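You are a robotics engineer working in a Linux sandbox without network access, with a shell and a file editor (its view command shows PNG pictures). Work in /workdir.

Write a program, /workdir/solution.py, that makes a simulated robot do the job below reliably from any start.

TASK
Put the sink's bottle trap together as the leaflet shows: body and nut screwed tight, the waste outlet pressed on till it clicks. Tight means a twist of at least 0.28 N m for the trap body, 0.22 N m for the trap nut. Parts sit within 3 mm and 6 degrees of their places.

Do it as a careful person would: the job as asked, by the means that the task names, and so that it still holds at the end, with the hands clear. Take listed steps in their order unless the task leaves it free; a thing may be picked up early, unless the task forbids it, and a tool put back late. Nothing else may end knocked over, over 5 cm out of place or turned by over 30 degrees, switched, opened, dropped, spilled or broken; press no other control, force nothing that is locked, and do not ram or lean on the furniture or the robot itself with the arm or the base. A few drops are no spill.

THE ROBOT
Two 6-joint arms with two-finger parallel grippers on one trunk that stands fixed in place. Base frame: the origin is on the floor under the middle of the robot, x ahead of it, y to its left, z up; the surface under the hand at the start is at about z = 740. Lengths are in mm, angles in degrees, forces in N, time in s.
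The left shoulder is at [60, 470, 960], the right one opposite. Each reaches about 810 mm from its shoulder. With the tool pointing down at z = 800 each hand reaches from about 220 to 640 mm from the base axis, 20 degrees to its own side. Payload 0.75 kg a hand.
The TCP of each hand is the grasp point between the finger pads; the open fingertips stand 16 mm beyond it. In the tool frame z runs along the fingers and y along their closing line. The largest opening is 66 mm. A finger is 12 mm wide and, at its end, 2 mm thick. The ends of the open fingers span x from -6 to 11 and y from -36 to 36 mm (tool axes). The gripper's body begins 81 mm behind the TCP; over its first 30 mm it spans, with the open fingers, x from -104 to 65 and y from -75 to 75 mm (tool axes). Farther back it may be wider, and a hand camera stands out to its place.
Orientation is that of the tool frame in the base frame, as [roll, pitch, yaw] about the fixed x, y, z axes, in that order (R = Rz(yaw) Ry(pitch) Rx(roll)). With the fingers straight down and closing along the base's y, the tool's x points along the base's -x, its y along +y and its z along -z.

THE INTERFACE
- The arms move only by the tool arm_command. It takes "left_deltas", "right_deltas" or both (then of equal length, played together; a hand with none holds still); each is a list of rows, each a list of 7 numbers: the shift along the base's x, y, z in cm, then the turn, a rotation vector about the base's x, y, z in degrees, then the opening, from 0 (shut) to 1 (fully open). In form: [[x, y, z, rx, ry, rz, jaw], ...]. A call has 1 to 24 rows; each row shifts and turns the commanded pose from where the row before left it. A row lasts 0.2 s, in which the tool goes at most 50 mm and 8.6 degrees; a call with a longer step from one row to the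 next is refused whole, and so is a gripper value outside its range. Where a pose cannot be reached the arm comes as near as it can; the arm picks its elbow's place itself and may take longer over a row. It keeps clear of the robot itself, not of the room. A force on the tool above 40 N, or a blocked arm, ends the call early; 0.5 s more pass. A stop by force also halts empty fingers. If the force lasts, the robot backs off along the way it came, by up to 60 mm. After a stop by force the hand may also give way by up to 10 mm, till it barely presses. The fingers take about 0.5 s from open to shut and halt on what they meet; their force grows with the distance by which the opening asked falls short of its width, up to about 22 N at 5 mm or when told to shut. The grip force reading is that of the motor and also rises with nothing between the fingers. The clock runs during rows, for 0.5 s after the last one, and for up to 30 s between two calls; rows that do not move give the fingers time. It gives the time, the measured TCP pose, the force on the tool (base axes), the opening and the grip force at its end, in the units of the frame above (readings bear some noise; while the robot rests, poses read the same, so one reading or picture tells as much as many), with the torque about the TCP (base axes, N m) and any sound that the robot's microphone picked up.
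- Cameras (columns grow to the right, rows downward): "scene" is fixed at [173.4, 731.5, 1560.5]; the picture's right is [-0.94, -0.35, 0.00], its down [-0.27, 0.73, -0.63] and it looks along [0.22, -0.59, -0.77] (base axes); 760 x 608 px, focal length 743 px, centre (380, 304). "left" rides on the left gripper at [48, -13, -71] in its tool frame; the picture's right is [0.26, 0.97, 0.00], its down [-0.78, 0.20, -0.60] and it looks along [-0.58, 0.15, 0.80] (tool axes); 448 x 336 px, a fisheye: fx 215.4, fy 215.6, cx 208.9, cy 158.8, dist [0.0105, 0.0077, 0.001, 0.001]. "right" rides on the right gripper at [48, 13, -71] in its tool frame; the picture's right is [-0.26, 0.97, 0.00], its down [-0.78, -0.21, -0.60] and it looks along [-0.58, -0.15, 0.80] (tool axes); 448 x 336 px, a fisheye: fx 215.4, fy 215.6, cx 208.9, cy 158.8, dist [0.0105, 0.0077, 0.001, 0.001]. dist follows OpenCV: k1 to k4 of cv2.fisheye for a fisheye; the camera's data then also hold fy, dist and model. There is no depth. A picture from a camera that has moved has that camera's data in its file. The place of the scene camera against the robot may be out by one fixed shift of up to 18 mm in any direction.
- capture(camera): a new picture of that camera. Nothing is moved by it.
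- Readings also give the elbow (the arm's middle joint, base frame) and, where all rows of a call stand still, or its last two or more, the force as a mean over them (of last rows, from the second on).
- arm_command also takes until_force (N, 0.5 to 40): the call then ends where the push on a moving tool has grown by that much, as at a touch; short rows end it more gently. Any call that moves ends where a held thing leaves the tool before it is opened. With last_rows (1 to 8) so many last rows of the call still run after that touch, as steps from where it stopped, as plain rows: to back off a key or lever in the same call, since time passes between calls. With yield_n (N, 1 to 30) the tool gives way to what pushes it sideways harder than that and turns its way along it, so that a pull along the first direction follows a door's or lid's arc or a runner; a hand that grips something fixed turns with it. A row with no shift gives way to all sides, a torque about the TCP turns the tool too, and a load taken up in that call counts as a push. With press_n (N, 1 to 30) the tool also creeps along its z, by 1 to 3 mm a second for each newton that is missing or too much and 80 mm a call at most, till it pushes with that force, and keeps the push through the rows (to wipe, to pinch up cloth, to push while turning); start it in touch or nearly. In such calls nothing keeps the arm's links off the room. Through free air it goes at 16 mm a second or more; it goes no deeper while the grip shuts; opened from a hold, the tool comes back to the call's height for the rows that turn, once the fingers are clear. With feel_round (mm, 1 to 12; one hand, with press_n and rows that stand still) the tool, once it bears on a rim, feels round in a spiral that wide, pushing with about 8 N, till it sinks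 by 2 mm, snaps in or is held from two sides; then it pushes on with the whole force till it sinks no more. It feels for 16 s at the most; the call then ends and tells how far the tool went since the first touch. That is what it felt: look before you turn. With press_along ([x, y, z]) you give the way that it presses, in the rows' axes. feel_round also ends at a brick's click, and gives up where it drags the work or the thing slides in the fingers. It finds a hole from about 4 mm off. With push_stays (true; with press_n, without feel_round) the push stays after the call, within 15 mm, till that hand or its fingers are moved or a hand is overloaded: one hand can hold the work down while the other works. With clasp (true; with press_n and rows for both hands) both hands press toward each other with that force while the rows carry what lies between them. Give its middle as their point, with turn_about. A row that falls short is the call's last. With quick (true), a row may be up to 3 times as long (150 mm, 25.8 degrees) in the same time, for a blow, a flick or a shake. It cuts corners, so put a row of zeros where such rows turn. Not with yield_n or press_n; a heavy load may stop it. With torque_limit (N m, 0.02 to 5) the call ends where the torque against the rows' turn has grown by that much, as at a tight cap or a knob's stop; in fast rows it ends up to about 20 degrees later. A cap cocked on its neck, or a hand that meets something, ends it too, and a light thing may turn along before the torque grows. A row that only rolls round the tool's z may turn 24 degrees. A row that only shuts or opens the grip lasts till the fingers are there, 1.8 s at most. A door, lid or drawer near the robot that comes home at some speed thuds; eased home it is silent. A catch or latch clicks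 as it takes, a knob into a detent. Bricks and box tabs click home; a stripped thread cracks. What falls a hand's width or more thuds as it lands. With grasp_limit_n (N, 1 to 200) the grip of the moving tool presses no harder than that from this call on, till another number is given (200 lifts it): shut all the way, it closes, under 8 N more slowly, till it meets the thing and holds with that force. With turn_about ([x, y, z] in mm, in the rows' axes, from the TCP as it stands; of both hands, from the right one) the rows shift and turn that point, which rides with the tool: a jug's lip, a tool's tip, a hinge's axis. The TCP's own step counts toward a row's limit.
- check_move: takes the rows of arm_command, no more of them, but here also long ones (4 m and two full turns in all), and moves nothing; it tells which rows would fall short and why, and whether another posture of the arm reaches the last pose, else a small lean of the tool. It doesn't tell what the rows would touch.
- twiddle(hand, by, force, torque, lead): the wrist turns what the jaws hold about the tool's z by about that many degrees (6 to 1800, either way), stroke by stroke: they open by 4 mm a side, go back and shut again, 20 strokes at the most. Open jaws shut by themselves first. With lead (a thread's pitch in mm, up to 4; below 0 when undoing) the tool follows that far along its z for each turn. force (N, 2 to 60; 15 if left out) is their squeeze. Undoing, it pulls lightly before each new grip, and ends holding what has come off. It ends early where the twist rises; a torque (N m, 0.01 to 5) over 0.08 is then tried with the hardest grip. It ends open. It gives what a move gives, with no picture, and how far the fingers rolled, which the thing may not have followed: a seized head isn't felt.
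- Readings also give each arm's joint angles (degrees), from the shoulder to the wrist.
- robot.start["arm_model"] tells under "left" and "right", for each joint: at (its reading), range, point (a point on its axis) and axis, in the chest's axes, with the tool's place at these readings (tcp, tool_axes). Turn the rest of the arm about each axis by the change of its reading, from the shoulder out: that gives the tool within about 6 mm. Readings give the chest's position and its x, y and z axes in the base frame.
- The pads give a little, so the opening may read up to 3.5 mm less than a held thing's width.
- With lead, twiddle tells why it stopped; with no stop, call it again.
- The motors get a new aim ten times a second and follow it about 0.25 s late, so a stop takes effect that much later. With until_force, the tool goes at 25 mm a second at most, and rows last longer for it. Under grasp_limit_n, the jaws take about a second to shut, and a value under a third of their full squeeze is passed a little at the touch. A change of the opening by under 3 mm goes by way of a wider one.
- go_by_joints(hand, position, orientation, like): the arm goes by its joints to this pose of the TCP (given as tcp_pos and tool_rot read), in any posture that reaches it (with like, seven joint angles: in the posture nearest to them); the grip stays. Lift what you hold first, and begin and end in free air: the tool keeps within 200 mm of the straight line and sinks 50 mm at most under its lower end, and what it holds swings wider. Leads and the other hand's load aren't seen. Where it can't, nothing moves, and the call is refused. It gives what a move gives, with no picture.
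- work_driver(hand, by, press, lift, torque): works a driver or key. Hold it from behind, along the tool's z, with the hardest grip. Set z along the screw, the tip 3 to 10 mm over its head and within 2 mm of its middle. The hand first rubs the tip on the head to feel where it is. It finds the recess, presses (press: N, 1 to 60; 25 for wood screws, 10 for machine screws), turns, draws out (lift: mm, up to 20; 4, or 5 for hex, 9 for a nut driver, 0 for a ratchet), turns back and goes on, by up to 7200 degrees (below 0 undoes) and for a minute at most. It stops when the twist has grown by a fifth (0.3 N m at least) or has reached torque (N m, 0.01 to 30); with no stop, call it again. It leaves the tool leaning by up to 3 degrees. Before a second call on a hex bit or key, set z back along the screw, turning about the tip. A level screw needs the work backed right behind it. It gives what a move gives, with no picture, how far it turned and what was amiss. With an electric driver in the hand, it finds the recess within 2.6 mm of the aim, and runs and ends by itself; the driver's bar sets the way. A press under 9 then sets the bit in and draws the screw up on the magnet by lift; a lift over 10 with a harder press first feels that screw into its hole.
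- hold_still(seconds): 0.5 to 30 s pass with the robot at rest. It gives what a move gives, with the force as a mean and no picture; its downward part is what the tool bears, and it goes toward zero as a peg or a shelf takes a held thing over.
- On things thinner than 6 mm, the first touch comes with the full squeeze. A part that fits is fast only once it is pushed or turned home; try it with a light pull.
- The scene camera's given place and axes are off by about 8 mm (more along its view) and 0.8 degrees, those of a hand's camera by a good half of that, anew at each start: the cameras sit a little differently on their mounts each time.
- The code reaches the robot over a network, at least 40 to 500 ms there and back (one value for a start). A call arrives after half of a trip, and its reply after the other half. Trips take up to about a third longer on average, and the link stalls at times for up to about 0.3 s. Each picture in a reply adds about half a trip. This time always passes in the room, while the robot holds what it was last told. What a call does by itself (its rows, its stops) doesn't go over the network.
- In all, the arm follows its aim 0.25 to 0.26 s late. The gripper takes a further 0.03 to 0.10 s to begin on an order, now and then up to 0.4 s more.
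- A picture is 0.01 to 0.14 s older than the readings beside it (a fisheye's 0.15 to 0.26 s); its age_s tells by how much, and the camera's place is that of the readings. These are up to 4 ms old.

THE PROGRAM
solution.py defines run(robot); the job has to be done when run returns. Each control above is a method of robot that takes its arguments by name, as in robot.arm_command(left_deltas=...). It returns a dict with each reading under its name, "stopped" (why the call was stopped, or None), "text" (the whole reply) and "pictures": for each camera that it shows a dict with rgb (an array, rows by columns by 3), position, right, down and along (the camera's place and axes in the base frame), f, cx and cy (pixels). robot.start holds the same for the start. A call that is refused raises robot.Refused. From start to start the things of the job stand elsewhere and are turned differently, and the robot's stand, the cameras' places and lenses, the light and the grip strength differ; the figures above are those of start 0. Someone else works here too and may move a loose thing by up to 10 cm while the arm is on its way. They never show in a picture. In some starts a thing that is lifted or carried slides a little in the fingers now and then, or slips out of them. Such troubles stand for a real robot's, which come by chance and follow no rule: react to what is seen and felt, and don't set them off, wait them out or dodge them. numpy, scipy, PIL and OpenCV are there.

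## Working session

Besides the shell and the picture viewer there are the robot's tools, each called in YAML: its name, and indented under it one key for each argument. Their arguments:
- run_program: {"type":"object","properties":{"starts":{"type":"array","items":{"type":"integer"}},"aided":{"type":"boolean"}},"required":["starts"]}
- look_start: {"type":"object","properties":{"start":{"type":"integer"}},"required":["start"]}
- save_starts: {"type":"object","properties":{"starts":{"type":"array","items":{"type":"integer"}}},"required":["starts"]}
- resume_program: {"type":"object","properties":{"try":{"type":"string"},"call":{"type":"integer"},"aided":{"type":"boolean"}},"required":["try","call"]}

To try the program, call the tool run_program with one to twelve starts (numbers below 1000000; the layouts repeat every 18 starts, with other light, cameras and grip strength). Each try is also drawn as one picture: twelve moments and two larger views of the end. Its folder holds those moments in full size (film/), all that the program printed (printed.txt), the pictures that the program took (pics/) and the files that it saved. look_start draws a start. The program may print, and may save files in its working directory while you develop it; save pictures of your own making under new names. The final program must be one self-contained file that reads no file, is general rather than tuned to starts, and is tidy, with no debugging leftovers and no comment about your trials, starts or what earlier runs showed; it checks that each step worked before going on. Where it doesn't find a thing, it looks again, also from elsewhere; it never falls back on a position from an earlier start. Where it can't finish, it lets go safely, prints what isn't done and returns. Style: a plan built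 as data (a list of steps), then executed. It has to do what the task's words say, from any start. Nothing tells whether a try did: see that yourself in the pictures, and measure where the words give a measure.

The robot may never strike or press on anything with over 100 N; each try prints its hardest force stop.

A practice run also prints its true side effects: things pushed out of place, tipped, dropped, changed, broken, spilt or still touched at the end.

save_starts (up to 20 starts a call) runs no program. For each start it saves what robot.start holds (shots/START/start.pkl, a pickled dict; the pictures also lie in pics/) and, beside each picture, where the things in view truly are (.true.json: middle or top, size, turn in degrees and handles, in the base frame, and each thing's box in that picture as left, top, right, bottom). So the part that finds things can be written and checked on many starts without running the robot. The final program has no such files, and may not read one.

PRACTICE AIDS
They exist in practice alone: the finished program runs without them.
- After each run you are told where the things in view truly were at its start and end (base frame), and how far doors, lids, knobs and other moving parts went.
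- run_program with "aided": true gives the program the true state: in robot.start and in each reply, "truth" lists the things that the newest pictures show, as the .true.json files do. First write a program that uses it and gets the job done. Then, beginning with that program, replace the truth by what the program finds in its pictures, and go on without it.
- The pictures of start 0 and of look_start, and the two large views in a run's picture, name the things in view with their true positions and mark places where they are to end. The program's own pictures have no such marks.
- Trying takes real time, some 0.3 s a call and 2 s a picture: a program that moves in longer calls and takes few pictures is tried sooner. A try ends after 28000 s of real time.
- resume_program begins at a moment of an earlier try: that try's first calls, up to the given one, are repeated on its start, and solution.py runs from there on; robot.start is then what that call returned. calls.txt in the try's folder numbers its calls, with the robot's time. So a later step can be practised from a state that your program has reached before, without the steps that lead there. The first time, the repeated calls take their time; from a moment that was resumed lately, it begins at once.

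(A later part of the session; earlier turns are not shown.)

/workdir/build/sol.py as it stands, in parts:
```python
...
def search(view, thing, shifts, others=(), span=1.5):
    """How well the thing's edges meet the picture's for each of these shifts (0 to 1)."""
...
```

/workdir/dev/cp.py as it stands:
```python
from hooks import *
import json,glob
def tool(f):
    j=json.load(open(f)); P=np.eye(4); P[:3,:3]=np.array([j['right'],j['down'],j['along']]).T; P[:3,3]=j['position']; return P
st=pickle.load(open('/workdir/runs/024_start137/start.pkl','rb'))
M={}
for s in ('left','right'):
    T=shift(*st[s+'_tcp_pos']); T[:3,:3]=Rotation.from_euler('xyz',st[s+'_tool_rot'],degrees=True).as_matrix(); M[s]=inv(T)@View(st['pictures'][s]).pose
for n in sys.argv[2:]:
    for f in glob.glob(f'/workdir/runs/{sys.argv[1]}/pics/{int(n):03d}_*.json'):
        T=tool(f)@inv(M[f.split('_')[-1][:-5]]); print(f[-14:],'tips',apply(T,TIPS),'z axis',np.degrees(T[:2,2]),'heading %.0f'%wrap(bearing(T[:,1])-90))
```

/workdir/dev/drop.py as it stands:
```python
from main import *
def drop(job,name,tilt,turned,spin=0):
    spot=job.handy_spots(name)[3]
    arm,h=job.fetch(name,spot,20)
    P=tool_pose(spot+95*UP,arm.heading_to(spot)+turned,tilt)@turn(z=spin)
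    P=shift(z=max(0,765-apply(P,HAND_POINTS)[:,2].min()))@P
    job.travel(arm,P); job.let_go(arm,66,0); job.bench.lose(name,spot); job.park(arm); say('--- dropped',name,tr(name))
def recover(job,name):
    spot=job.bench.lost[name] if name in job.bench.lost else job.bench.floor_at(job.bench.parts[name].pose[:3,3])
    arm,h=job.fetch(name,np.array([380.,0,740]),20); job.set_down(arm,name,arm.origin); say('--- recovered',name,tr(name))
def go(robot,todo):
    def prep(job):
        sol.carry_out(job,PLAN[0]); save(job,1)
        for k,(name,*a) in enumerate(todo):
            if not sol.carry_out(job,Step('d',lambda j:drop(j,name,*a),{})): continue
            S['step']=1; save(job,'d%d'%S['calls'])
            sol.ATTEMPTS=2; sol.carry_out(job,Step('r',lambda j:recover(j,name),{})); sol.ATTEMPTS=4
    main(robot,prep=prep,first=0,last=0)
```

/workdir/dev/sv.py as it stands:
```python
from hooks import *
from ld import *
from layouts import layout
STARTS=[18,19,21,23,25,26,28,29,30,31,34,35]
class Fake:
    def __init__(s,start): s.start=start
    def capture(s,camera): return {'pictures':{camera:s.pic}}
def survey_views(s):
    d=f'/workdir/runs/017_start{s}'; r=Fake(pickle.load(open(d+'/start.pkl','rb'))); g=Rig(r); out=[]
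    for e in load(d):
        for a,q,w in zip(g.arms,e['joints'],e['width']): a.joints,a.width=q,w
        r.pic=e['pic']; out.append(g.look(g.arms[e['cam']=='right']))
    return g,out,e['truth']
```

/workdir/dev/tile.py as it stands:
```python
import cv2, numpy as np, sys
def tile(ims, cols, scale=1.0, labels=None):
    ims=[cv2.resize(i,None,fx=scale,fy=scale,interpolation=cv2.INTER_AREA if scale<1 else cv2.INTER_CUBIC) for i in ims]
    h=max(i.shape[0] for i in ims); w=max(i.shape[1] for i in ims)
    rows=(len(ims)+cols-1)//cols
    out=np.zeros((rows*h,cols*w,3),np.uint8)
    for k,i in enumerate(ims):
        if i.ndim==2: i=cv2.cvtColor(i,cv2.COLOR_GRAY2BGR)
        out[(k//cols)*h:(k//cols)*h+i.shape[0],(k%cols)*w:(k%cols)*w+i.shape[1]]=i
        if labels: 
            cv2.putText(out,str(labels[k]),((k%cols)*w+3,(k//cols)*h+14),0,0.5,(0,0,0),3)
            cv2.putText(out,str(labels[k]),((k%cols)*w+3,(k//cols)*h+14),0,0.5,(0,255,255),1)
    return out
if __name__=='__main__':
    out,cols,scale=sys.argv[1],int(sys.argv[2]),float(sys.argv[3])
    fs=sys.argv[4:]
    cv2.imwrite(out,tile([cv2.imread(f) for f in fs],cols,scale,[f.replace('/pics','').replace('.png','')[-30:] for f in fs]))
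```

View /tmp/a.png

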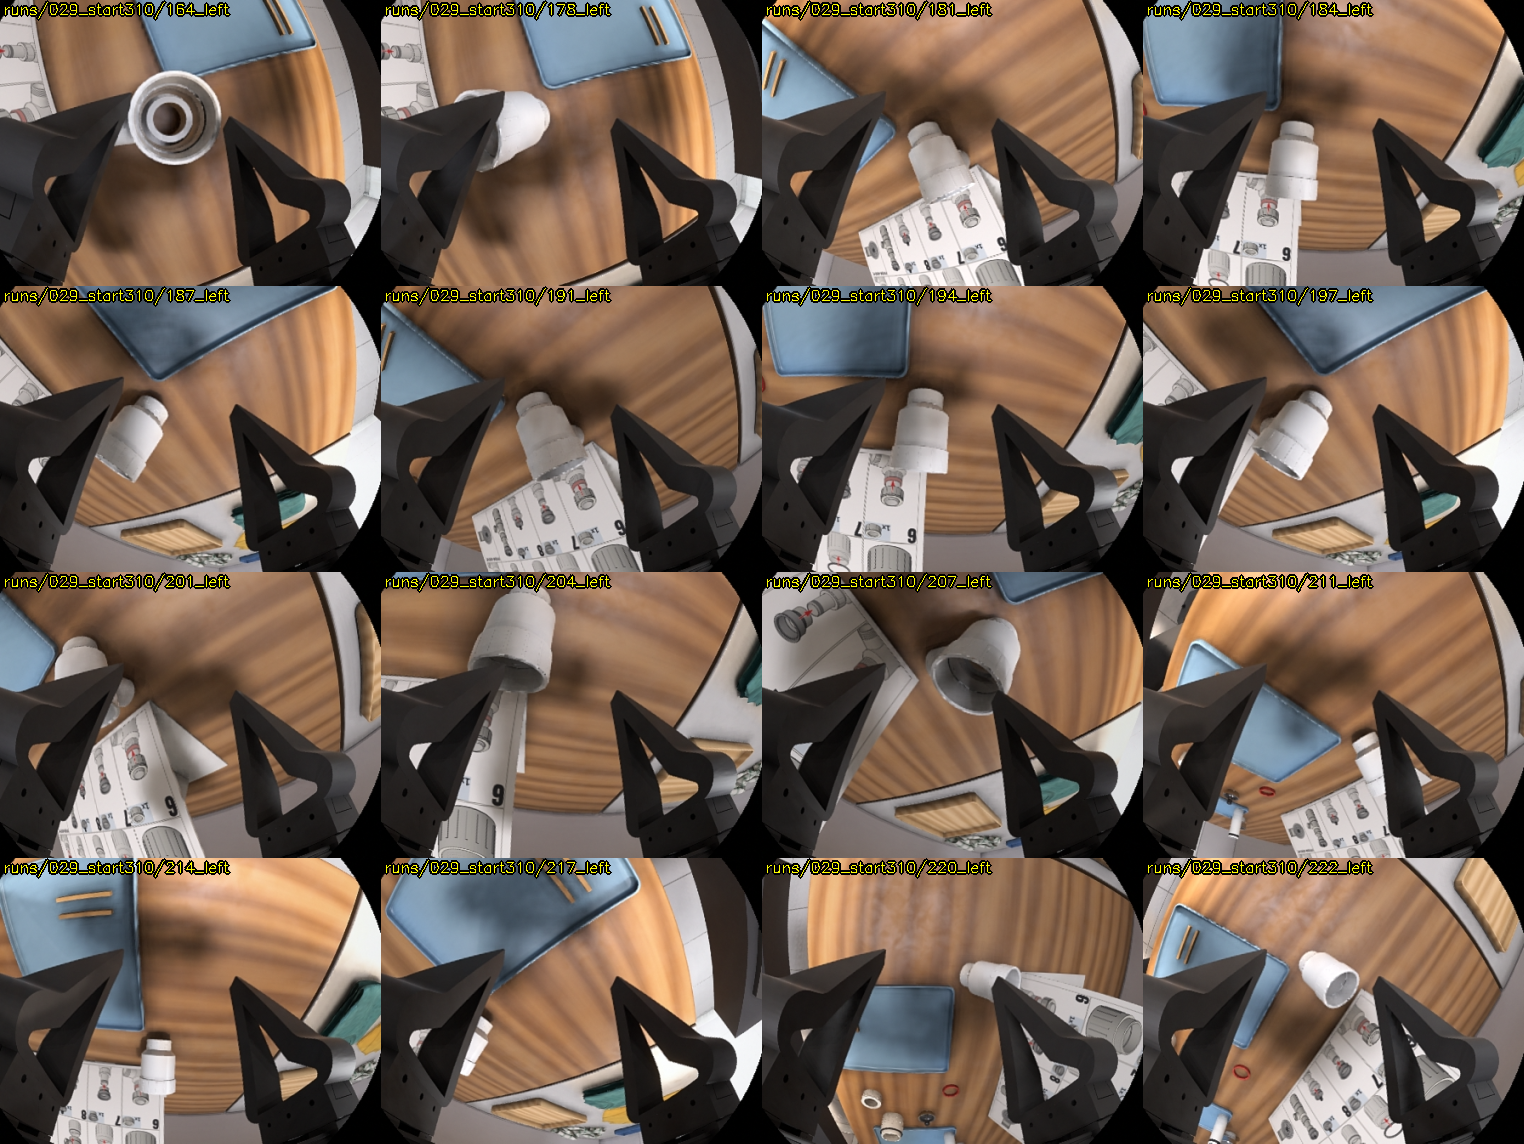

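```bash
cd /workdir/dev && python3 cp.py 029_start308 $(ls ../runs/029_start308/pics/*.png | sed 's/.*\///; s/_.*//' | awk '$1>270 && $1<520') | awk '{print $1,$3,$4,$5,$6,$7,$8,$9,$10,$11,$12,$13,$14}' | head -70
```

```text
/295_left.json [394.1 85.9 897. ] z axis [1.2 1.9] heading -114  
299_right.json [ 512.1 -191.1 864.2] z axis [26.9 15.3] heading 34  
303_right.json [ 509.2 -192.6 852.3] z axis [27.1 15.9] heading 35  
313_right.json [394.6 110.9 966.2] z axis [16.1 25.1] heading 61   
315_right.json [392.4 100.3 966.1] z axis [18.2 27.2] heading 61   
319_right.json [392.5 97.3 956.4] z axis [17.6 25.8] heading 61   
328_right.json [386.8 92.3 959.1] z axis [17.1 25.1] heading 61   
337_right.json [389.3 95. 962. ] z axis [17.5 25.1] heading 61  
343_right.json [387.3 98.2 966.8] z axis [16.9 24.8] heading 61   
349_right.json [389.8 94.9 960.3] z axis [16.6 23.5] heading 61   
361_right.json [386.4 94.6 970. ] z axis [16.8 24.4] heading 61  
365_right.json [388.7 94.1 961. ] z axis [16.8 23.8] heading 61  
371_right.json [390.4 93.6 973.1] z axis [17.3 24.5] heading 61   
380_right.json [388.5 93.9 963.6] z axis [16.7 23.6] heading 61   
386_right.json [388.3 94.1 969.7] z axis [17.3 23.6] heading 61   
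388_right.json [388.7 94.5 964.2] z axis [17.1 23.3] heading 61   
392_right.json [388.6 94.1 969.5] z axis [16.8 24.1] heading 61   
394_right.json [388.6 93. 961. ] z axis [16.8 23.7] heading 61  
397_right.json [388.9 92. 970.6] z axis [17.1 23.9] heading 61   
400_right.json [388.6 92.1 959.7] z axis [16.8 23.6] heading 61   
411_right.json [ 514.9 -192.2 846.6] z axis [25.3 13.2] heading 35  
420_right.json [ 513.9 -192.1 867.2] z axis [23.6 12.6] heading 35  
427_right.json [ 511.6 -185.9 867.1] z axis [31.5 0.6] heading 3  
431_right.json [ 510.4 -187.5 852.8] z axis [31.4 0.5] heading 3  
436_right.json [394.1 113.9 971.8] z axis [16.7 25.9] heading 62   
438_right.json [389.7 94.6 970.8] z axis [17.9 27. ] heading 62  
445_right.json [389.5 93.1 960.6] z axis [17.4 25.7] heading 62   
465_right.json [390.2 95.5 956.4] z axis [18. 26.1] heading 62   
/471_left.json [273. -6.9 770.2] z axis [1.5 1.5] heading -69   
/477_left.json [273. -4.9 757. ] z axis [1.2 1.4] heading -68  
/487_left.json [404.8 82.6 964.5] z axis [2.3 0.5] heading -50   
/489_left.json [396. 84.8 951.5] z axis [2.1 0.6] heading -51   
/495_left.json [396.4 86.9 940.8] z axis [1. 1.3] heading -50   
/508_left.json [393.7 85.7 950.1] z axis [1.7 0.4] heading -51   
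/515_left.json [395.7 86.5 939.8] z axis [1.4 0.8] heading -51   
```

```bash
cd /workdir && P=runs/029_start308/pics; python3 dev/tile.py /tmp/a.png 4 0.85 $(for n in 313 315 319 328 337 343 349 361 365 394 445 465; do echo $P/${n}_right.png; done); cat src/20_arm.py
```

```text
# ---------------------------------------------------------------- the arms

UPPER_ARM = np.array([59.55, 0.0, 300.0])
FOREARM, HAND, WRIST_REACH = 300.0, 199.75, 596.0
JOINT_LOW = np.array([-170, -95, 24, -80, -100, -170])
JOINT_HIGH = np.array([170, 66, 170, 80, 122, 170])
JOINT_PLAY = np.array([0.22, 0.78, 0.42, 0.14, 0.2, 0.32])
JOINT_SAG = np.array([0.0, -0.7, -0.35, 0.0, -0.1, 0.0])
LEAST_WRIST_BEND = 3.8
MAX_OPENING = 66.0
TIPS, ON_AXIS = np.array([2.5, 0.0, 16.0]), np.array([0.6, 0.0, 16.0])


def past_straight_wrist(last, aim):
    """The joint aims that lead from the last to the next without a halt where the wrist is straight."""
    def bent(q, pitch):
        return np.r_[q[:4], pitch, q[5]]

    least = np.copysign(LEAST_WRIST_BEND, aim[4])
    leap = [bent(last, -least), bent(last, least)] if last[4] * least < 0 else []
    return leap + [bent(aim, least) if abs(aim[4]) < LEAST_WRIST_BEND else aim]


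class Arm:
    """One arm, steered in joint space so that the play of each joint can be taken up."""

    def __init__(self, rig, side):
        self.rig, self.side = rig, side
        start = rig.robot.start
        model = start["arm_model"][side]
        self.shoulder = np.add(model["point"][1], start["chest position"])
        self.sense = np.sign(model["axis"][0][2])
        self.offset = np.zeros(6)
        self.sag = JOINT_SAG.copy()
        self.opening = MAX_OPENING
        self.mount = None
        self.load = self.grip = self.span = self.origin = None
        self.adrift = True
        self.read(start)
        self.aim = self.joints + self.sag

    def read(self, reply):
        side = self.side
        self.reading = shift(*reply[side + "_tcp_pos"])
        self.reading[:3, :3] = Rotation.from_euler("xyz", reply[side + "_tool_rot"], degrees=True).as_matrix()
        angles = np.delete(reply[side + "_joint angles"], 2)
        self.joints = angles + 0.7 * np.clip(self.inverse(self.reading) - angles, -0.15, 0.15)
        self.width = reply[side + "_gripper_width"]
        self.force = np.array(reply.get(side + "_mean force", reply[side + "_force"]))
        self.moment = np.array(reply[side + "_moment"])

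    def links(self, q):
        """The frames of the upper arm, the forearm and the tool."""
        s = self.sense
        upper = shift(*self.shoulder) @ turn(z=s * q[0]) @ turn(y=q[1])
        fore = upper @ shift(*UPPER_ARM) @ turn(y=q[2]) @ turn(z=s * q[3])
        return upper, fore, fore @ shift(z=FOREARM) @ turn(y=q[4]) @ turn(z=s * q[5]) @ shift(z=HAND)

    def forward(self, q):
        return self.links(q)[2]

    def inverse(self, pose):
        wrist = on_axis(pose, -HAND) - self.shoulder
        d, a, b = norm(wrist), norm(UPPER_ARM), FOREARM
        lean = np.degrees(np.arccos(wrist[2] / d) - np.arccos(np.clip((d * d + a * a - b * b) / (2 * d * a), -1, 1)))
        bend = np.degrees(np.arccos(np.clip((d * d - a * a - b * b) / (2 * a * b), -1, 1)))
        crook = np.degrees(np.arctan2(UPPER_ARM[0], UPPER_ARM[2]))
        rest = (turn(z=bearing(wrist)) @ turn(y=lean + bend)).T @ pose
        roll = wrap(2 * bearing(rest[:, 2])) / 2
        rest = turn(z=-roll) @ rest
        pitch, spin = bearing((rest[2, 2], rest[0, 2])), bearing((rest[1, 1], rest[1, 0]))
        s = self.sense
        return np.array([s * bearing(wrist), lean - crook, bend + crook, s * roll, pitch, s * spin])

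    def jacobian(self, q, point):
        """Turn (rows 0-2) and shift (rows 3-5) of a point on the tool for a degree of each joint."""
        upper, fore, tool = self.links(q)
        s, wrist = self.sense, on_axis(fore, FOREARM)
        axes = np.array([s * UP, upper[:3, 1], upper[:3, 1], s * fore[:3, 2], fore[:3, 1], s * tool[:3, 2]])
        through = np.array([self.shoulder, self.shoulder, fore[:3, 3], wrist, wrist, wrist])
        return np.vstack([axes.T, np.radians(np.cross(axes, point - through)).T])

    @property
    def pose(self):
        """Where the tool is, with the calibrated joint offsets."""
        return self.forward(self.joints + self.offset)

    def joints_for(self, pose):
        return self.inverse(pose) - self.offset

    def slack(self, pose):
        """How many degrees the joints keep from their ends at this pose."""
        q = self.joints_for(pose)
        return min((q - JOINT_LOW).min(), (JOINT_HIGH - q).min())

    def heading_to(self, point):
        return bearing(point[:2] - self.shoulder[:2])

    def reach_to(self, points):
        return norm(points[..., :2] - self.shoulder[:2], axis=-1)

    def within_reach(self, pose):
        """The pose, drawn toward the shoulder as far as the arm's length demands."""
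        wrist = on_axis(pose, -HAND) - self.shoulder
        excess = norm(wrist[:2]) - np.sqrt(WRIST_REACH ** 2 - wrist[2] ** 2)
        return shift(*-unit(wrist[:2]) * max(excess, 0)) @ pose

    def swung_up(self, pose, point, gap):
        """The pose from which the shoulder alone lowers a point of the tool by this gap."""
        q = self.inverse(pose)
        q[1] += gap / self.jacobian(q, apply(pose, point))[5, 1]
        return self.forward(q)

    def play(self, q):
        return JOINT_PLAY * [1, np.clip(self.reach_to(self.forward(q)[:3, 3]) / 490, 0.5, 1.2), 1, 1, 1, 1]

    def rows(self, aims):
        poses = [self.forward(q) for q in (self.aim, *aims)]
        return [[*((b[:3, 3] - a[:3, 3]) / 10).tolist(), *turn_of(b @ inv(a)).tolist(),
                 float(self.opening / MAX_OPENING)] for a, b in zip(poses, poses[1:])]

    def allows(self, poses):
        """Whether the robot would let the tool go through these poses."""
        corners = [self.aim] + [self.joints_for(pose) + self.sag for pose in poses]
        aims = [q for a, b in zip(corners, corners[1:]) for q in np.linspace(a, b, 24 // len(poses) + 1)[1:]]
        try:
            reply = self.rig.robot.check_move(**{self.side + "_deltas": self.rows(aims)})
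        except self.rig.robot.Refused:
            return False
        return "every row is in reach" in reply["text"]

    def restate_aim(self):
        """Gives the robot the aim as a whole pose; rows are only steps, and a stop changes what they start from."""
        pose = self.forward(self.aim)
        angles = Rotation.from_matrix(pose[:3, :3]).as_euler("xyz", degrees=True)
        with suppress(self.rig.robot.Refused):
            self.read(self.rig.robot.go_by_joints(hand=self.side, position=pose[:3, 3].tolist(),
                                                  orientation=angles.tolist(), like=np.insert(self.aim, 2, 0).tolist()))
            self.adrift, self.sag = False, JOINT_SAG.copy()

    def send(self, aims):
        """Commands these joint aims, one row each."""
        rows = self.rows(aims)
        #D q0, a0 = self.joints, self.aim
        for first in range(0, len(rows), 24):
            reply = self.rig.command(self, rows[first:first + 24])
            self.aim = np.array(aims[:first + 24][-1])
            if reply["stopped"] or "out of reach" in reply["text"]:
                self.aim = self.joints + (0 if reply["stopped"] else self.sag)
                self.adrift = self.rig.other(self).adrift = True
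                raise Failed(f"the {self.side} arm stopped short: {reply['stopped'] or 'out of reach'}")
        #D moves(self, q0, aims, a0)

    def follow(self, path, learn=True):
        """Leads the joints along a path; each aim runs ahead of its joint by that joint's play."""
        start = before = self.joints
        lead, aims = self.aim - before, [self.aim]
        way = np.zeros(6)
        for q in path:
            moving = np.abs(q - before) > 0.12
            way = np.where(moving, np.sign(q - before), way)
            before = np.where(moving, q, before)
            lead = np.where(moving, self.sag + way * self.play(q), lead)
            for aim in past_straight_wrist(aims[-1], q + lead):
                a, b = self.forward(aims[-1]), self.forward(aim)
                count = int(max(norm(b[:3, 3] - a[:3, 3]) / 45, norm(turn_of(b @ inv(a))) / 8)) + 1
                aims.extend(np.linspace(aims[-1], aim, count + 1)[1:])
        self.send(aims[1:] + aims[-1:])
        if learn:
            seen = self.aim - self.joints - way * self.play(self.joints)
            self.sag += 0.4 * (seen - self.sag) * (np.abs(self.joints - start) > 1.0)

    def line(self, goal, step=30.0, learn=True):
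        """Moves the tool straight to a pose, by about step mm a row."""
        now = self.pose
        change = np.r_[turn_of(goal @ inv(now)), goal[:3, 3] - now[:3, 3]]
        count = int(max(norm(change[3:]) / step, norm(change[:3]) / 6.5)) + 1
        self.follow([self.joints_for(nudged(now, change * (k + 1) / count, now[:3, 3])) for k in range(count)], learn)

    def settle(self, goal, point=TIPS, within=0.8, gap=None):
        """Creeps to a pose till a point of the tool is within so many mm of its place.

        With a gap, the shoulder rests and the aim is a pose about that much higher, from which it can sink there.
        """
        for _ in range(8):
            at = apply(self.pose, point)
            slopes = self.jacobian(self.joints + self.offset, at)
            miss = np.r_[turn_of(goal @ inv(self.pose)), apply(goal, point) - at]
            if gap:
                arc = np.r_[slopes[:5, 1] / slopes[5, 1], 0]
                slopes, miss = slopes - np.outer(arc, slopes[5]), miss - arc * miss[5]
                slopes[:, 1], miss[5] = 0, np.clip(miss[5] + gap, -2, 4)
            weight = 1 / np.array([1.6, 1.6, 5, within, within, 3 if gap else within])
            miss *= weight
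            if max(norm(miss[:3]), norm(miss[3:5]), abs(miss[5])) <= 1:
                break
            change = self.fewest_joints(weight[:, None] * slopes, miss)
            way, play = np.sign(change), self.play(self.joints)
            lead = np.clip(way * (self.aim - self.joints - self.sag), play - 0.12, play + 0.7)
            aim = np.where(way != 0, self.joints + self.sag + way * lead + 0.8 * change, self.aim)
            self.send(np.linspace(self.aim, aim, 4)[1:])
        #D say('    settle', _, miss / weight)

    @staticmethod
    def fewest_joints(slopes, miss):
        """A joint change that removes the miss and leaves alone the joints that hardly help."""
        options = []
        for choice in range(1, 64):
            used = (choice >> np.arange(6)) & 1
            part = slopes * used
            change = np.linalg.solve(part.T @ part + 0.1 * np.eye(6), part.T @ miss) * used
            options.append((-norm(part @ change - miss) ** 2 - 0.1 * norm(change) ** 2 - 0.12 * used.sum(), change))
        return best_of(options)

    def sink(self, depth):
        """Lowers the tool by the shoulder alone, which leaves the other joints where they are."""
        slope = self.jacobian(self.joints, self.pose[:3, 3])[5, 1]
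        first, last = self.aim.copy(), self.aim.copy()
        first[1] = max(first[1], self.joints[1] + self.sag[1] + self.play(self.joints)[1] - 0.1)
        last[1] = first[1] - max(depth, 0) / slope
        self.send([(self.aim + first) / 2, *np.linspace(first, last, int(max(depth, 0) / 1.5) + 2)])

    def press(self, force):
        """Bears down from the shoulder with this force; the other joints keep their angles."""
        held, height = self.joints, self.pose[2, 3]
        for _ in range(10):
            missing = force - self.force[2]
            #D say('    press', self.force, apply(self.pose, TIPS), 'lag', self.aim - self.joints)
            if missing < 1.5 or self.pose[2, 3] < height - 7:
                break
            aim = self.aim + 0.7 * (held - self.joints) * (0, 0, 1, 0, 1, 0)
            aim[1] += min(0.1 * missing, 0.6)
            self.send([(self.aim + aim) / 2, aim, aim, aim])

    def ease(self):
        """Stops pushing and twisting."""
        aim = self.joints + self.sag
        self.send([(self.aim + aim) / 2, aim, aim])

    def roll(self, by):
        """Turns the wrist alone; a positive angle is clockwise from above."""
        aim = self.aim + self.sense * by * np.eye(6)[5]
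        self.send([*np.linspace(self.aim, aim, int(abs(by) / 20) + 2)[1:], aim, aim])

    def set_jaws(self, opening):
        self.opening = min(opening, MAX_OPENING)
        self.send([self.aim] * 2)
```

View /tmp/a.png

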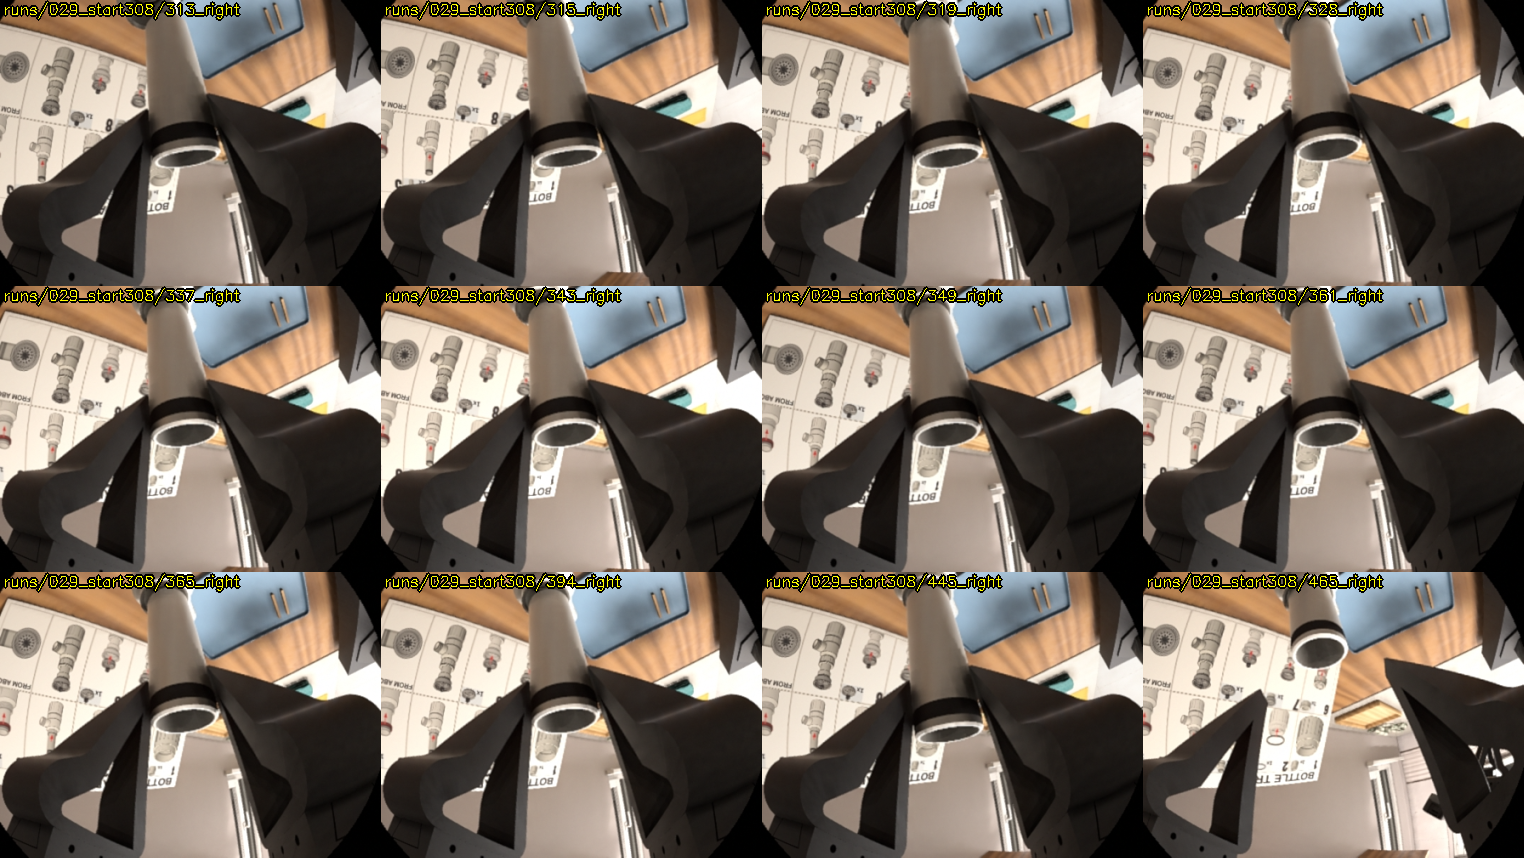

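```bash
cd /workdir && python3 - <<'E'
import glob,re,collections
R=collections.defaultdict(list)
for f in sorted(glob.glob('runs/02[0-9]_*/dbg.txt')+glob.glob('runs/01[5-9]_*/dbg.txt')):
    cur=None
    for l in open(f):
        m=re.search(r'grasp (\w+) (\w+) tilt (-?\d+)',l)
        if m: cur=[m[1],int(m[3]),0]
        if 'hover' in l and cur: cur[2]+=1
        if ('seated' in l or "doesn't go on" in l) and cur: R[cur[0],cur[1]].append(cur[2]); cur=None
for k in sorted(R): print(k,len(R[k]),dict(collections.Counter(R[k])))
E
cat dev/mock.py | head -120
```

```text
('body', 0) 21 {1: 21}
('nut', 0) 6 {1: 6}
('nut', 8) 6 {1: 6}
('nut', 16) 3 {1: 3}
('nut', 24) 5 {1: 5}
('nut', 31) 1 {1: 1}
('outlet', 0) 6 {1: 6}
('outlet', 8) 4 {1: 4}
('outlet', 16) 3 {1: 3}
('outlet', 24) 7 {1: 7}
('outlet', 31) 1 {1: 1}
('pipe', 0) 9 {1: 5, 2: 3, 4: 1}
('pipe', 8) 4 {1: 4}
('pipe', 16) 3 {5: 1, 3: 1, 1: 1}
('pipe', 24) 3 {2: 2, 1: 1}
('pipe', 31) 3 {1: 2, 3: 1}
('seal', 0) 15 {1: 14, 2: 1}
('seal', 8) 2 {1: 2}
('seal', 16) 2 {1: 2}
('seal', 24) 1 {1: 1}
('seal', 31) 1 {1: 1}
('sieve', 0) 5 {1: 5}
('sieve', 8) 8 {1: 8}
('sieve', 16) 4 {1: 4}
('sieve', 24) 1 {1: 1}
('sieve', 31) 3 {1: 3}
('washer', 0) 9 {1: 8, 3: 1}
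('washer', 8) 4 {1: 4}
('washer', 16) 2 {1: 2}
('washer', 24) 3 {1: 3}
('washer', 31) 3 {1: 3}
"""kinematic mock: python3 mock.py FIRST LAST [v] -> planner failures under random moves and slips"""
from sv import *
import glob,traceback
from multiprocessing import Pool
LIVE['quiet']=1
SRC={1:'024_start109',2:'024_start110',3:'024_start111',4:'024_start112',6:'020_start114',8:'024_start116',9:'024_start117',10:'020_start118',12:'024_start120',13:'020_start121',15:'024_start123',16:'020_start124',5:'024_start131',7:'024_start133',11:'024_start137',14:'024_start140'}
def follow(a,path,learn=True):
    J=a.rig.job
    for q in path:
        if min((q-JOINT_LOW).min(),(JOINT_HIGH-q).min())<-8: raise Failed('joint limit %s'%q.round())
    a.joints=np.array(path[-1]); a.aim=a.joints.copy()
    if not a.load: a.width=a.opening
def settle(a,goal,point=TIPS,within=.8,gap=None): a.follow([a.joints_for(shift(z=gap or 0)@goal)])
def jaws(a,o): a.opening=min(o,66); a.width=a.opening if o else 58
Arm.follow=follow; Arm.settle=settle; Arm.set_jaws=jaws; Arm.sink=lambda a,d:a.follow([a.joints_for(shift(z=-max(d,0))@a.pose)])
Arm.press=lambda a,f:setattr(a.rig,'clicked',True); Arm.ease=lambda a:None; Arm.restate_aim=lambda a:None; Arm.allows=lambda a,p:True
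Arm.roll=lambda a,by:a.follow([a.joints+a.sense*by*np.eye(6)[5]]); Rig.look=lambda r,a:None
class Mock(Fitter):
    def scatter(s,name,near,radius,fall):
        B,r=s.bench,s.rng; th=Thing(solids_of(name),None); spots=B.level_spots(SHAPES[name][0].radius*.8+(12 if fall else 0))
        lean,spin=PARTS[name].falls[r.integers(len(PARTS[name].falls)) if r.random()<.4 else 0] if fall and PARTS[name].falls else (0,0)
        O=np.vstack([t.skin() for t in B.things(B.parts.get(name))]+[B.fixtures])
        for k in np.argsort(np.maximum(norm(spots[:,:2]-near[:2],axis=1),radius)+r.random(len(spots))):
            th.pose=turn(z=r.uniform(0,360))@turn(y=lean)@turn(z=spin); th.lay(spots[k])
            if norm(th.skin()[::2,None]-O[norm(O-spots[k],axis=1)<150],axis=2).min(initial=99)>(10 if fall else 20): break
        s.real[name]=th.pose; s.ev.append(f"{'slip' if fall else 'moved'} {name} {spots[k][:2]} lean {lean} hd {bearing(th.pose[:,2]):.0f}")
    def find_again(s,name): s.bench.parts[name]=Thing(solids_of(name),s.real.pop(name)); del s.bench.lost[name]
    def sight_part(s,arm,name,reach,depth):
        if name in s.moves:
            s.moves.remove(name); p=s.bench.parts[name].pose[:3,3]; s.scatter(name,p,100,False); s.bench.lose(name,p)
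        return name in s.bench.parts
    def pick(s,name,grasp):
        s.picks+=1; th=s.bench.parts[name]; low=holding_pose(grasp,th.pose)
        if s.bench.stack: s.tight=min(s.tight,*[clearance(shift(z=z)@low,opening_for(grasp.width),s.bench.stack.skin()) for z in range(0,200,20)])
        ok=super().pick(name,grasp)
        if ok and name in s.slips:
            s.slips.remove(name); s.scatter(name,th.pose[:3,3],100,True); grasp.arm.width=0; raise Failed('slip')
        return ok
    def move_stack(s): s.ev.append('move_stack'); super().move_stack()
    def sight_stack(s,arm,views,*a,**k):
        views.append(0); st=s.bench.stack
        if arm.load is not st and s.rig.other(arm).load is not st: st.pose=upright(st.pose); st.pose[2,3]=st.site[2]
    def sight_load(s,v): pass
    def check_places(s,*a): pass
    def sits(s,name,v): return name not in s.real
    def check_hold(s,*a): pass
    def touch_down(s,arm,d): arm.sink(d)
    def twist(s,*a): return .5
    def run_down(s,arm,name,seat):
        st=s.bench.stack; st.seat(name,seat); st.fastened.add(name); d=apply(turn(z=arm.heading_to(st.site)),s.rng.normal((9,2,0),(5,5,0)))
        st.pose=shift(*d)@st.pose@turn(z=s.rng.uniform(0,360)); arm.line(shift(*d)@arm.pose); s.let_go(arm,66,s.depth_in_stack(arm))
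def job(seed):
    L=seed%18; old=pickle.load(open(f'/workdir/runs/{SRC.get(L,SRC[1])}/state_1.pkl','rb'))[0]; new=pickle.load(open(f'/workdir/runs/{SRC[1]}/state_1.pkl','rb'))[0]
    J=Mock.__new__(Mock); J.rig=new.rig; J.rig.job=J; J.bench=B=old.bench if L in SRC else pickle.load(open(f'/workdir/dev/bench{L+18}.pkl','rb'))
    if not (B.fixtures[0]==ROBOT_FRONT[0]).all(): B.fixtures=np.vstack([ROBOT_FRONT,B.fixtures])
    for a,b in zip(J.rig.arms,old.rig.arms): a.offset=b.offset
    for n,t in B.parts.items(): t.solids=solids_of(n)
    B.lost={}; B.stack=None; J.least_gap,J.tried=LEAST_GAP,[]; J.rng=r=np.random.default_rng(seed); J.real={}; J.ev=[]; J.picks=0; J.tight=99
    J.moves,J.slips=([] if seed<18 else list(r.choice(list(PARTS),1)) for _ in range(2)); sol.print=lambda t,*a:'slip' in t or J.ev.append(t.split(': ',1)[-1]); t=time.process_time(); ok='ok'
    try:
        for step in PLAN[1:]:
            if not sol.carry_out(J,step): ok='FAIL '+step.title; break
    except Exception: ok='CRASH '+traceback.format_exc()[-400:]
    ev=[e for i,e in enumerate(J.ev) if i==0 or e!=J.ev[i-1]]
    return seed,ok,f"{seed} L{L} {ok} site {B.stack and B.stack.site[:2].round()} picks {J.picks} tight {J.tight:.0f} {time.process_time()-t:.0f}s | {'; '.join(ev)}",len(ev)
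if __name__=='__main__':
    R=Pool(2).map(job,range(int(sys.argv[1]),int(sys.argv[2])),1)
    for r in R:
        if len(sys.argv)>3 or r[1]!='ok' or r[3]>2: print(r[2][:330])
    print(sum(r[1]=='ok' for r in R),'of',len(R))
```

```bash
cd /workdir && P=runs/029_start310/pics; python3 dev/tile.py /tmp/a.png 4 0.8 $(for n in 123 142 145 148 152 155 158 162; do echo $P/${n}_left.png; done); cd dev; python3 cp.py 029_start310 120 123 142 145 148 152 155 158 162; cat sol_mix.py; sed -n 105,150p ../runs/029_start310/calls.txt | tr '\n' ';'
```

```text
/120_left.json tips [389.3 322.9 855.1] z axis [-0.2  0.8] heading -25
/123_left.json tips [387.8 326.3 835.8] z axis [-0.1  1.4] heading -25
/142_left.json tips [375.3 386.6 847. ] z axis [-0.8  1.6] heading -76
/145_left.json tips [331.4 346.9 848. ] z axis [-0.6  1.3] heading -26
/148_left.json tips [330.9 286.  847.9] z axis [-0.4  1.4] heading 24
/152_left.json tips [450.8 479.5 842. ] z axis [-1.3  1.2] heading -58
/155_left.json tips [419.4 427.1 844.3] z axis [-0.8  1.2] heading -8
/158_left.json tips [438.1 371.7 842.7] z axis [-0.9  1.5] heading 43
/162_left.json tips [485.7 417.  843.2] z axis [-18.6 -26.8] heading 57
import sys; sys.path.insert(0,'/workdir/dev')
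from drop import *
TODO={109:[('body',80,0),('nut',80,0),('body',70,-30)],110:[('body',80,30),('outlet',80,0),('nut',70,30)],140:[('pipe',80,40),('sieve',80,0),('cup',80,0)]}
def run(robot):
    s=int(os.getcwd().split('start')[-1])
    go(robot,TODO[s]) if s in TODO else main(robot)
105 199.1 s arm_command;106 200.4 s arm_command;107 202.1 s arm_command;108 204.2 s arm_command;109 205.5 s arm_command;110 206.6 s arm_command;111 207.4 s go_by_joints;112 208.7 s arm_command;113 210.2 s arm_command;114 212.1 s arm_command;115 213.0 s go_by_joints;116 213.2 s check_move;117 216.5 s arm_command;118 216.7 s capture;119 216.9 s check_move;120 219.6 s arm_command;121 219.8 s capture;122 220.1 s check_move;123 222.8 s arm_command;124 222.9 s capture;125 223.6 s check_move;126 228.2 s arm_command;127 228.4 s capture;128 228.7 s check_move;129 231.4 s arm_command;130 231.6 s capture;131 231.8 s check_move;132 234.5 s arm_command;133 234.7 s capture;134 241.8 s check_move;135 244.9 s arm_command;136 245.1 s capture;137 246.7 s arm_command;138 246.8 s capture;139 251.5 s arm_command;140 252.8 s arm_command;141 254.1 s arm_command;142 255.8 s arm_command;143 260.5 s arm_command;144 261.4 s go_by_joints;145 262.7 s arm_command;146 263.8 s arm_command;147 264.7 s go_by_joints;148 265.9 s check_move;149 270.0 s arm_command;150 270.2 s capture;
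```

View /tmp/a.png

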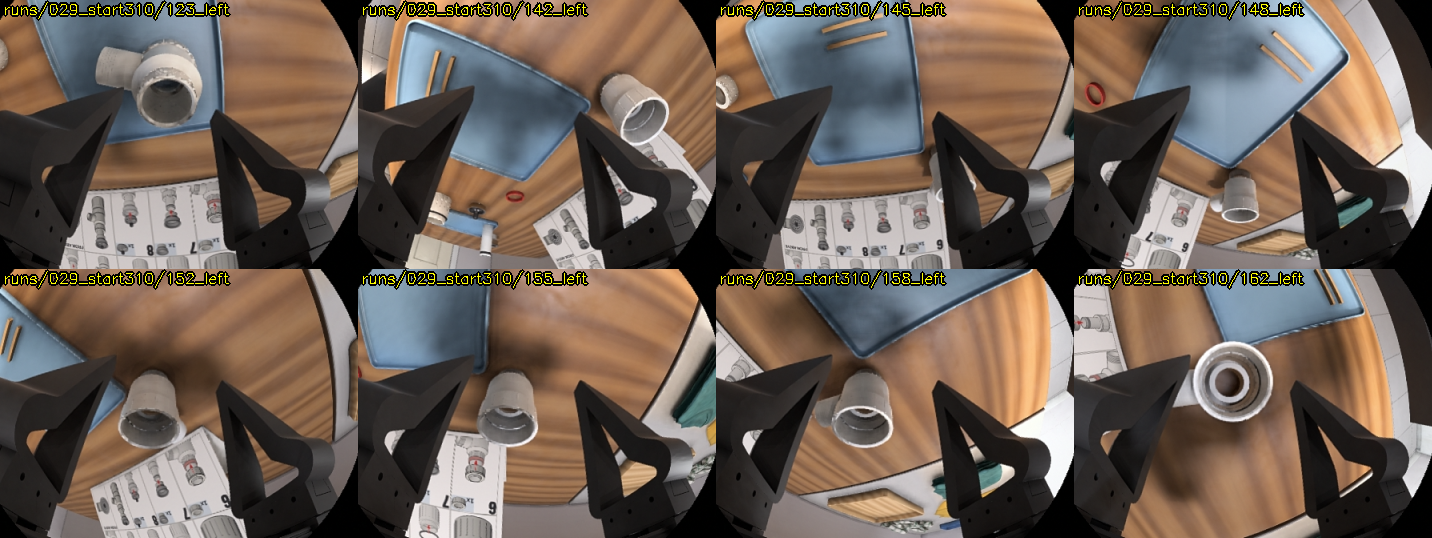

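```bash
cd /workdir && cat dev/drop.py dev/ed.py dev/sum.sh; cat src/10_geometry.py | sed -n 1,90p
```

```text
from main import *
def drop(job,name,tilt,turned,spin=0):
    spot=job.handy_spots(name)[3]
    arm,h=job.fetch(name,spot,20)
    P=tool_pose(spot+95*UP,arm.heading_to(spot)+turned,tilt)@turn(z=spin)
    P=shift(z=max(0,765-apply(P,HAND_POINTS)[:,2].min()))@P
    job.travel(arm,P); job.let_go(arm,66,0); job.bench.lose(name,spot); job.park(arm); say('--- dropped',name,tr(name))
def recover(job,name):
    spot=job.bench.lost[name] if name in job.bench.lost else job.bench.floor_at(job.bench.parts[name].pose[:3,3])
    arm,h=job.fetch(name,np.array([380.,0,740]),20); job.set_down(arm,name,arm.origin); say('--- recovered',name,tr(name))
def go(robot,todo):
    def prep(job):
        sol.carry_out(job,PLAN[0]); save(job,1)
        for k,(name,*a) in enumerate(todo):
            if not sol.carry_out(job,Step('d',lambda j:drop(j,name,*a),{})): continue
            S['step']=1; save(job,'d%d'%S['calls'])
            sol.ATTEMPTS=2; sol.carry_out(job,Step('r',lambda j:recover(j,name),{})); sol.ATTEMPTS=4
    main(robot,prep=prep,first=0,last=0)
import os,glob; os.chdir('/workdir')
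def path(f): return f if '/' in f else glob.glob(f'src/{f}*')[0]
def sub(f,a,b,n=1):
    f=path(f); t=open(f).read(); assert t.count(a)>=1,(f,a); open(f,'w').write(t.replace(a,b) if n==0 else t.replace(a,b,n))
def between(f,a,b,new):
    f=path(f); t=open(f).read(); i=t.index(a); j=t.index(b,i) if b else len(t); open(f,'w').write(t[:i]+new+t[j:])
def add(f,new): open(path(f),'a').write(new)
for d in /workdir/runs/$1_start*; do echo "## ${d##*start}" $(grep -h "TROUBLE\|END\|GAVE\|CRASH\|AGAIN" $d/dbg.txt | sed 's/TROUBLE//; s/AGAIN.*/AGAIN/; s/the [a-z]* arm stopped short: //; s/stopped in row.*hand): //; s/; the commanded.*//; s/  */ /g' | head -14); done | cut -c1-600
# ---------------------------------------------------------------- geometry

UP = np.array([0.0, 0.0, 1.0])
norm = np.linalg.norm
inv = np.linalg.inv


def unit(v):
    return v / np.maximum(norm(v, axis=-1, keepdims=True), 1e-9)


def turn(x=0.0, y=0.0, z=0.0):
    """The pose that turns by a rotation vector."""
    pose = np.eye(4)
    pose[:3, :3] = cv2.Rodrigues(np.radians([float(x), y, z]))[0]
    return pose


def shift(x=0.0, y=0.0, z=0.0):
    pose = np.eye(4)
    pose[:3, 3] = x, y, z
    return pose


def turn_of(pose):
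    return Rotation.from_matrix(pose[:3, :3]).as_rotvec(degrees=True)


def apply(pose, points):
    return np.asarray(points, float) @ pose[:3, :3].T + pose[:3, 3]


def on_axis(pose, height):
    return pose[:3, 3] + height * pose[:3, 2]


def nudged(pose, change, pivot):
    """The pose turned by change[:3] about a point, then shifted by change[3:]."""
    move = turn(*change[:3])
    move[:3, 3] = pivot - move[:3, :3] @ pivot + change[3:]
    return move @ pose


def swing(a, b):
    """The smallest rotation vector that takes direction a to direction b."""
    axis = np.cross(a, b)
    return unit(axis) * np.degrees(np.arctan2(norm(axis), a @ b))


def lean_of(pose):
    return np.degrees(np.arccos(np.clip(pose[2, 2], -1, 1)))


def bearing(v):
    return np.degrees(np.arctan2(v[1], v[0]))


def wrap(angle):
    return (angle + 180.0) % 360.0 - 180.0


def tool_pose(point, heading, tilt=0.0, bank=0.0):
    """Fingers down, their closing line across the heading, tips tilted toward it and banked to its left."""
    return shift(*point) @ turn(z=heading) @ turn(x=bank) @ turn(y=180.0 - tilt)


def best_of(options):
    """The choice with the highest score among (score, choice) pairs."""
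    return max(options, key=lambda option: option[0])[1]


def solve(residuals, x, spread, scale, rounds=2):
    """Robust least squares for x, which is expected within spread of zero.

    residuals(x) gives errors and their weights. Returns x and its information matrix.
    """
    for _ in range(rounds):
        r, weight = residuals(x)
        slopes = np.stack([(residuals(x + 0.01 * e)[0] - r) / 0.01 for e in np.eye(len(x))], 1)
        weight = weight / (1 + (r / scale) ** 2)
        info = slopes.T @ (slopes * weight[:, None]) + np.diag(spread ** -2.0)
        x = x - np.linalg.solve(info, slopes.T @ (r * weight) + x / spread ** 2)
    return x, info
```

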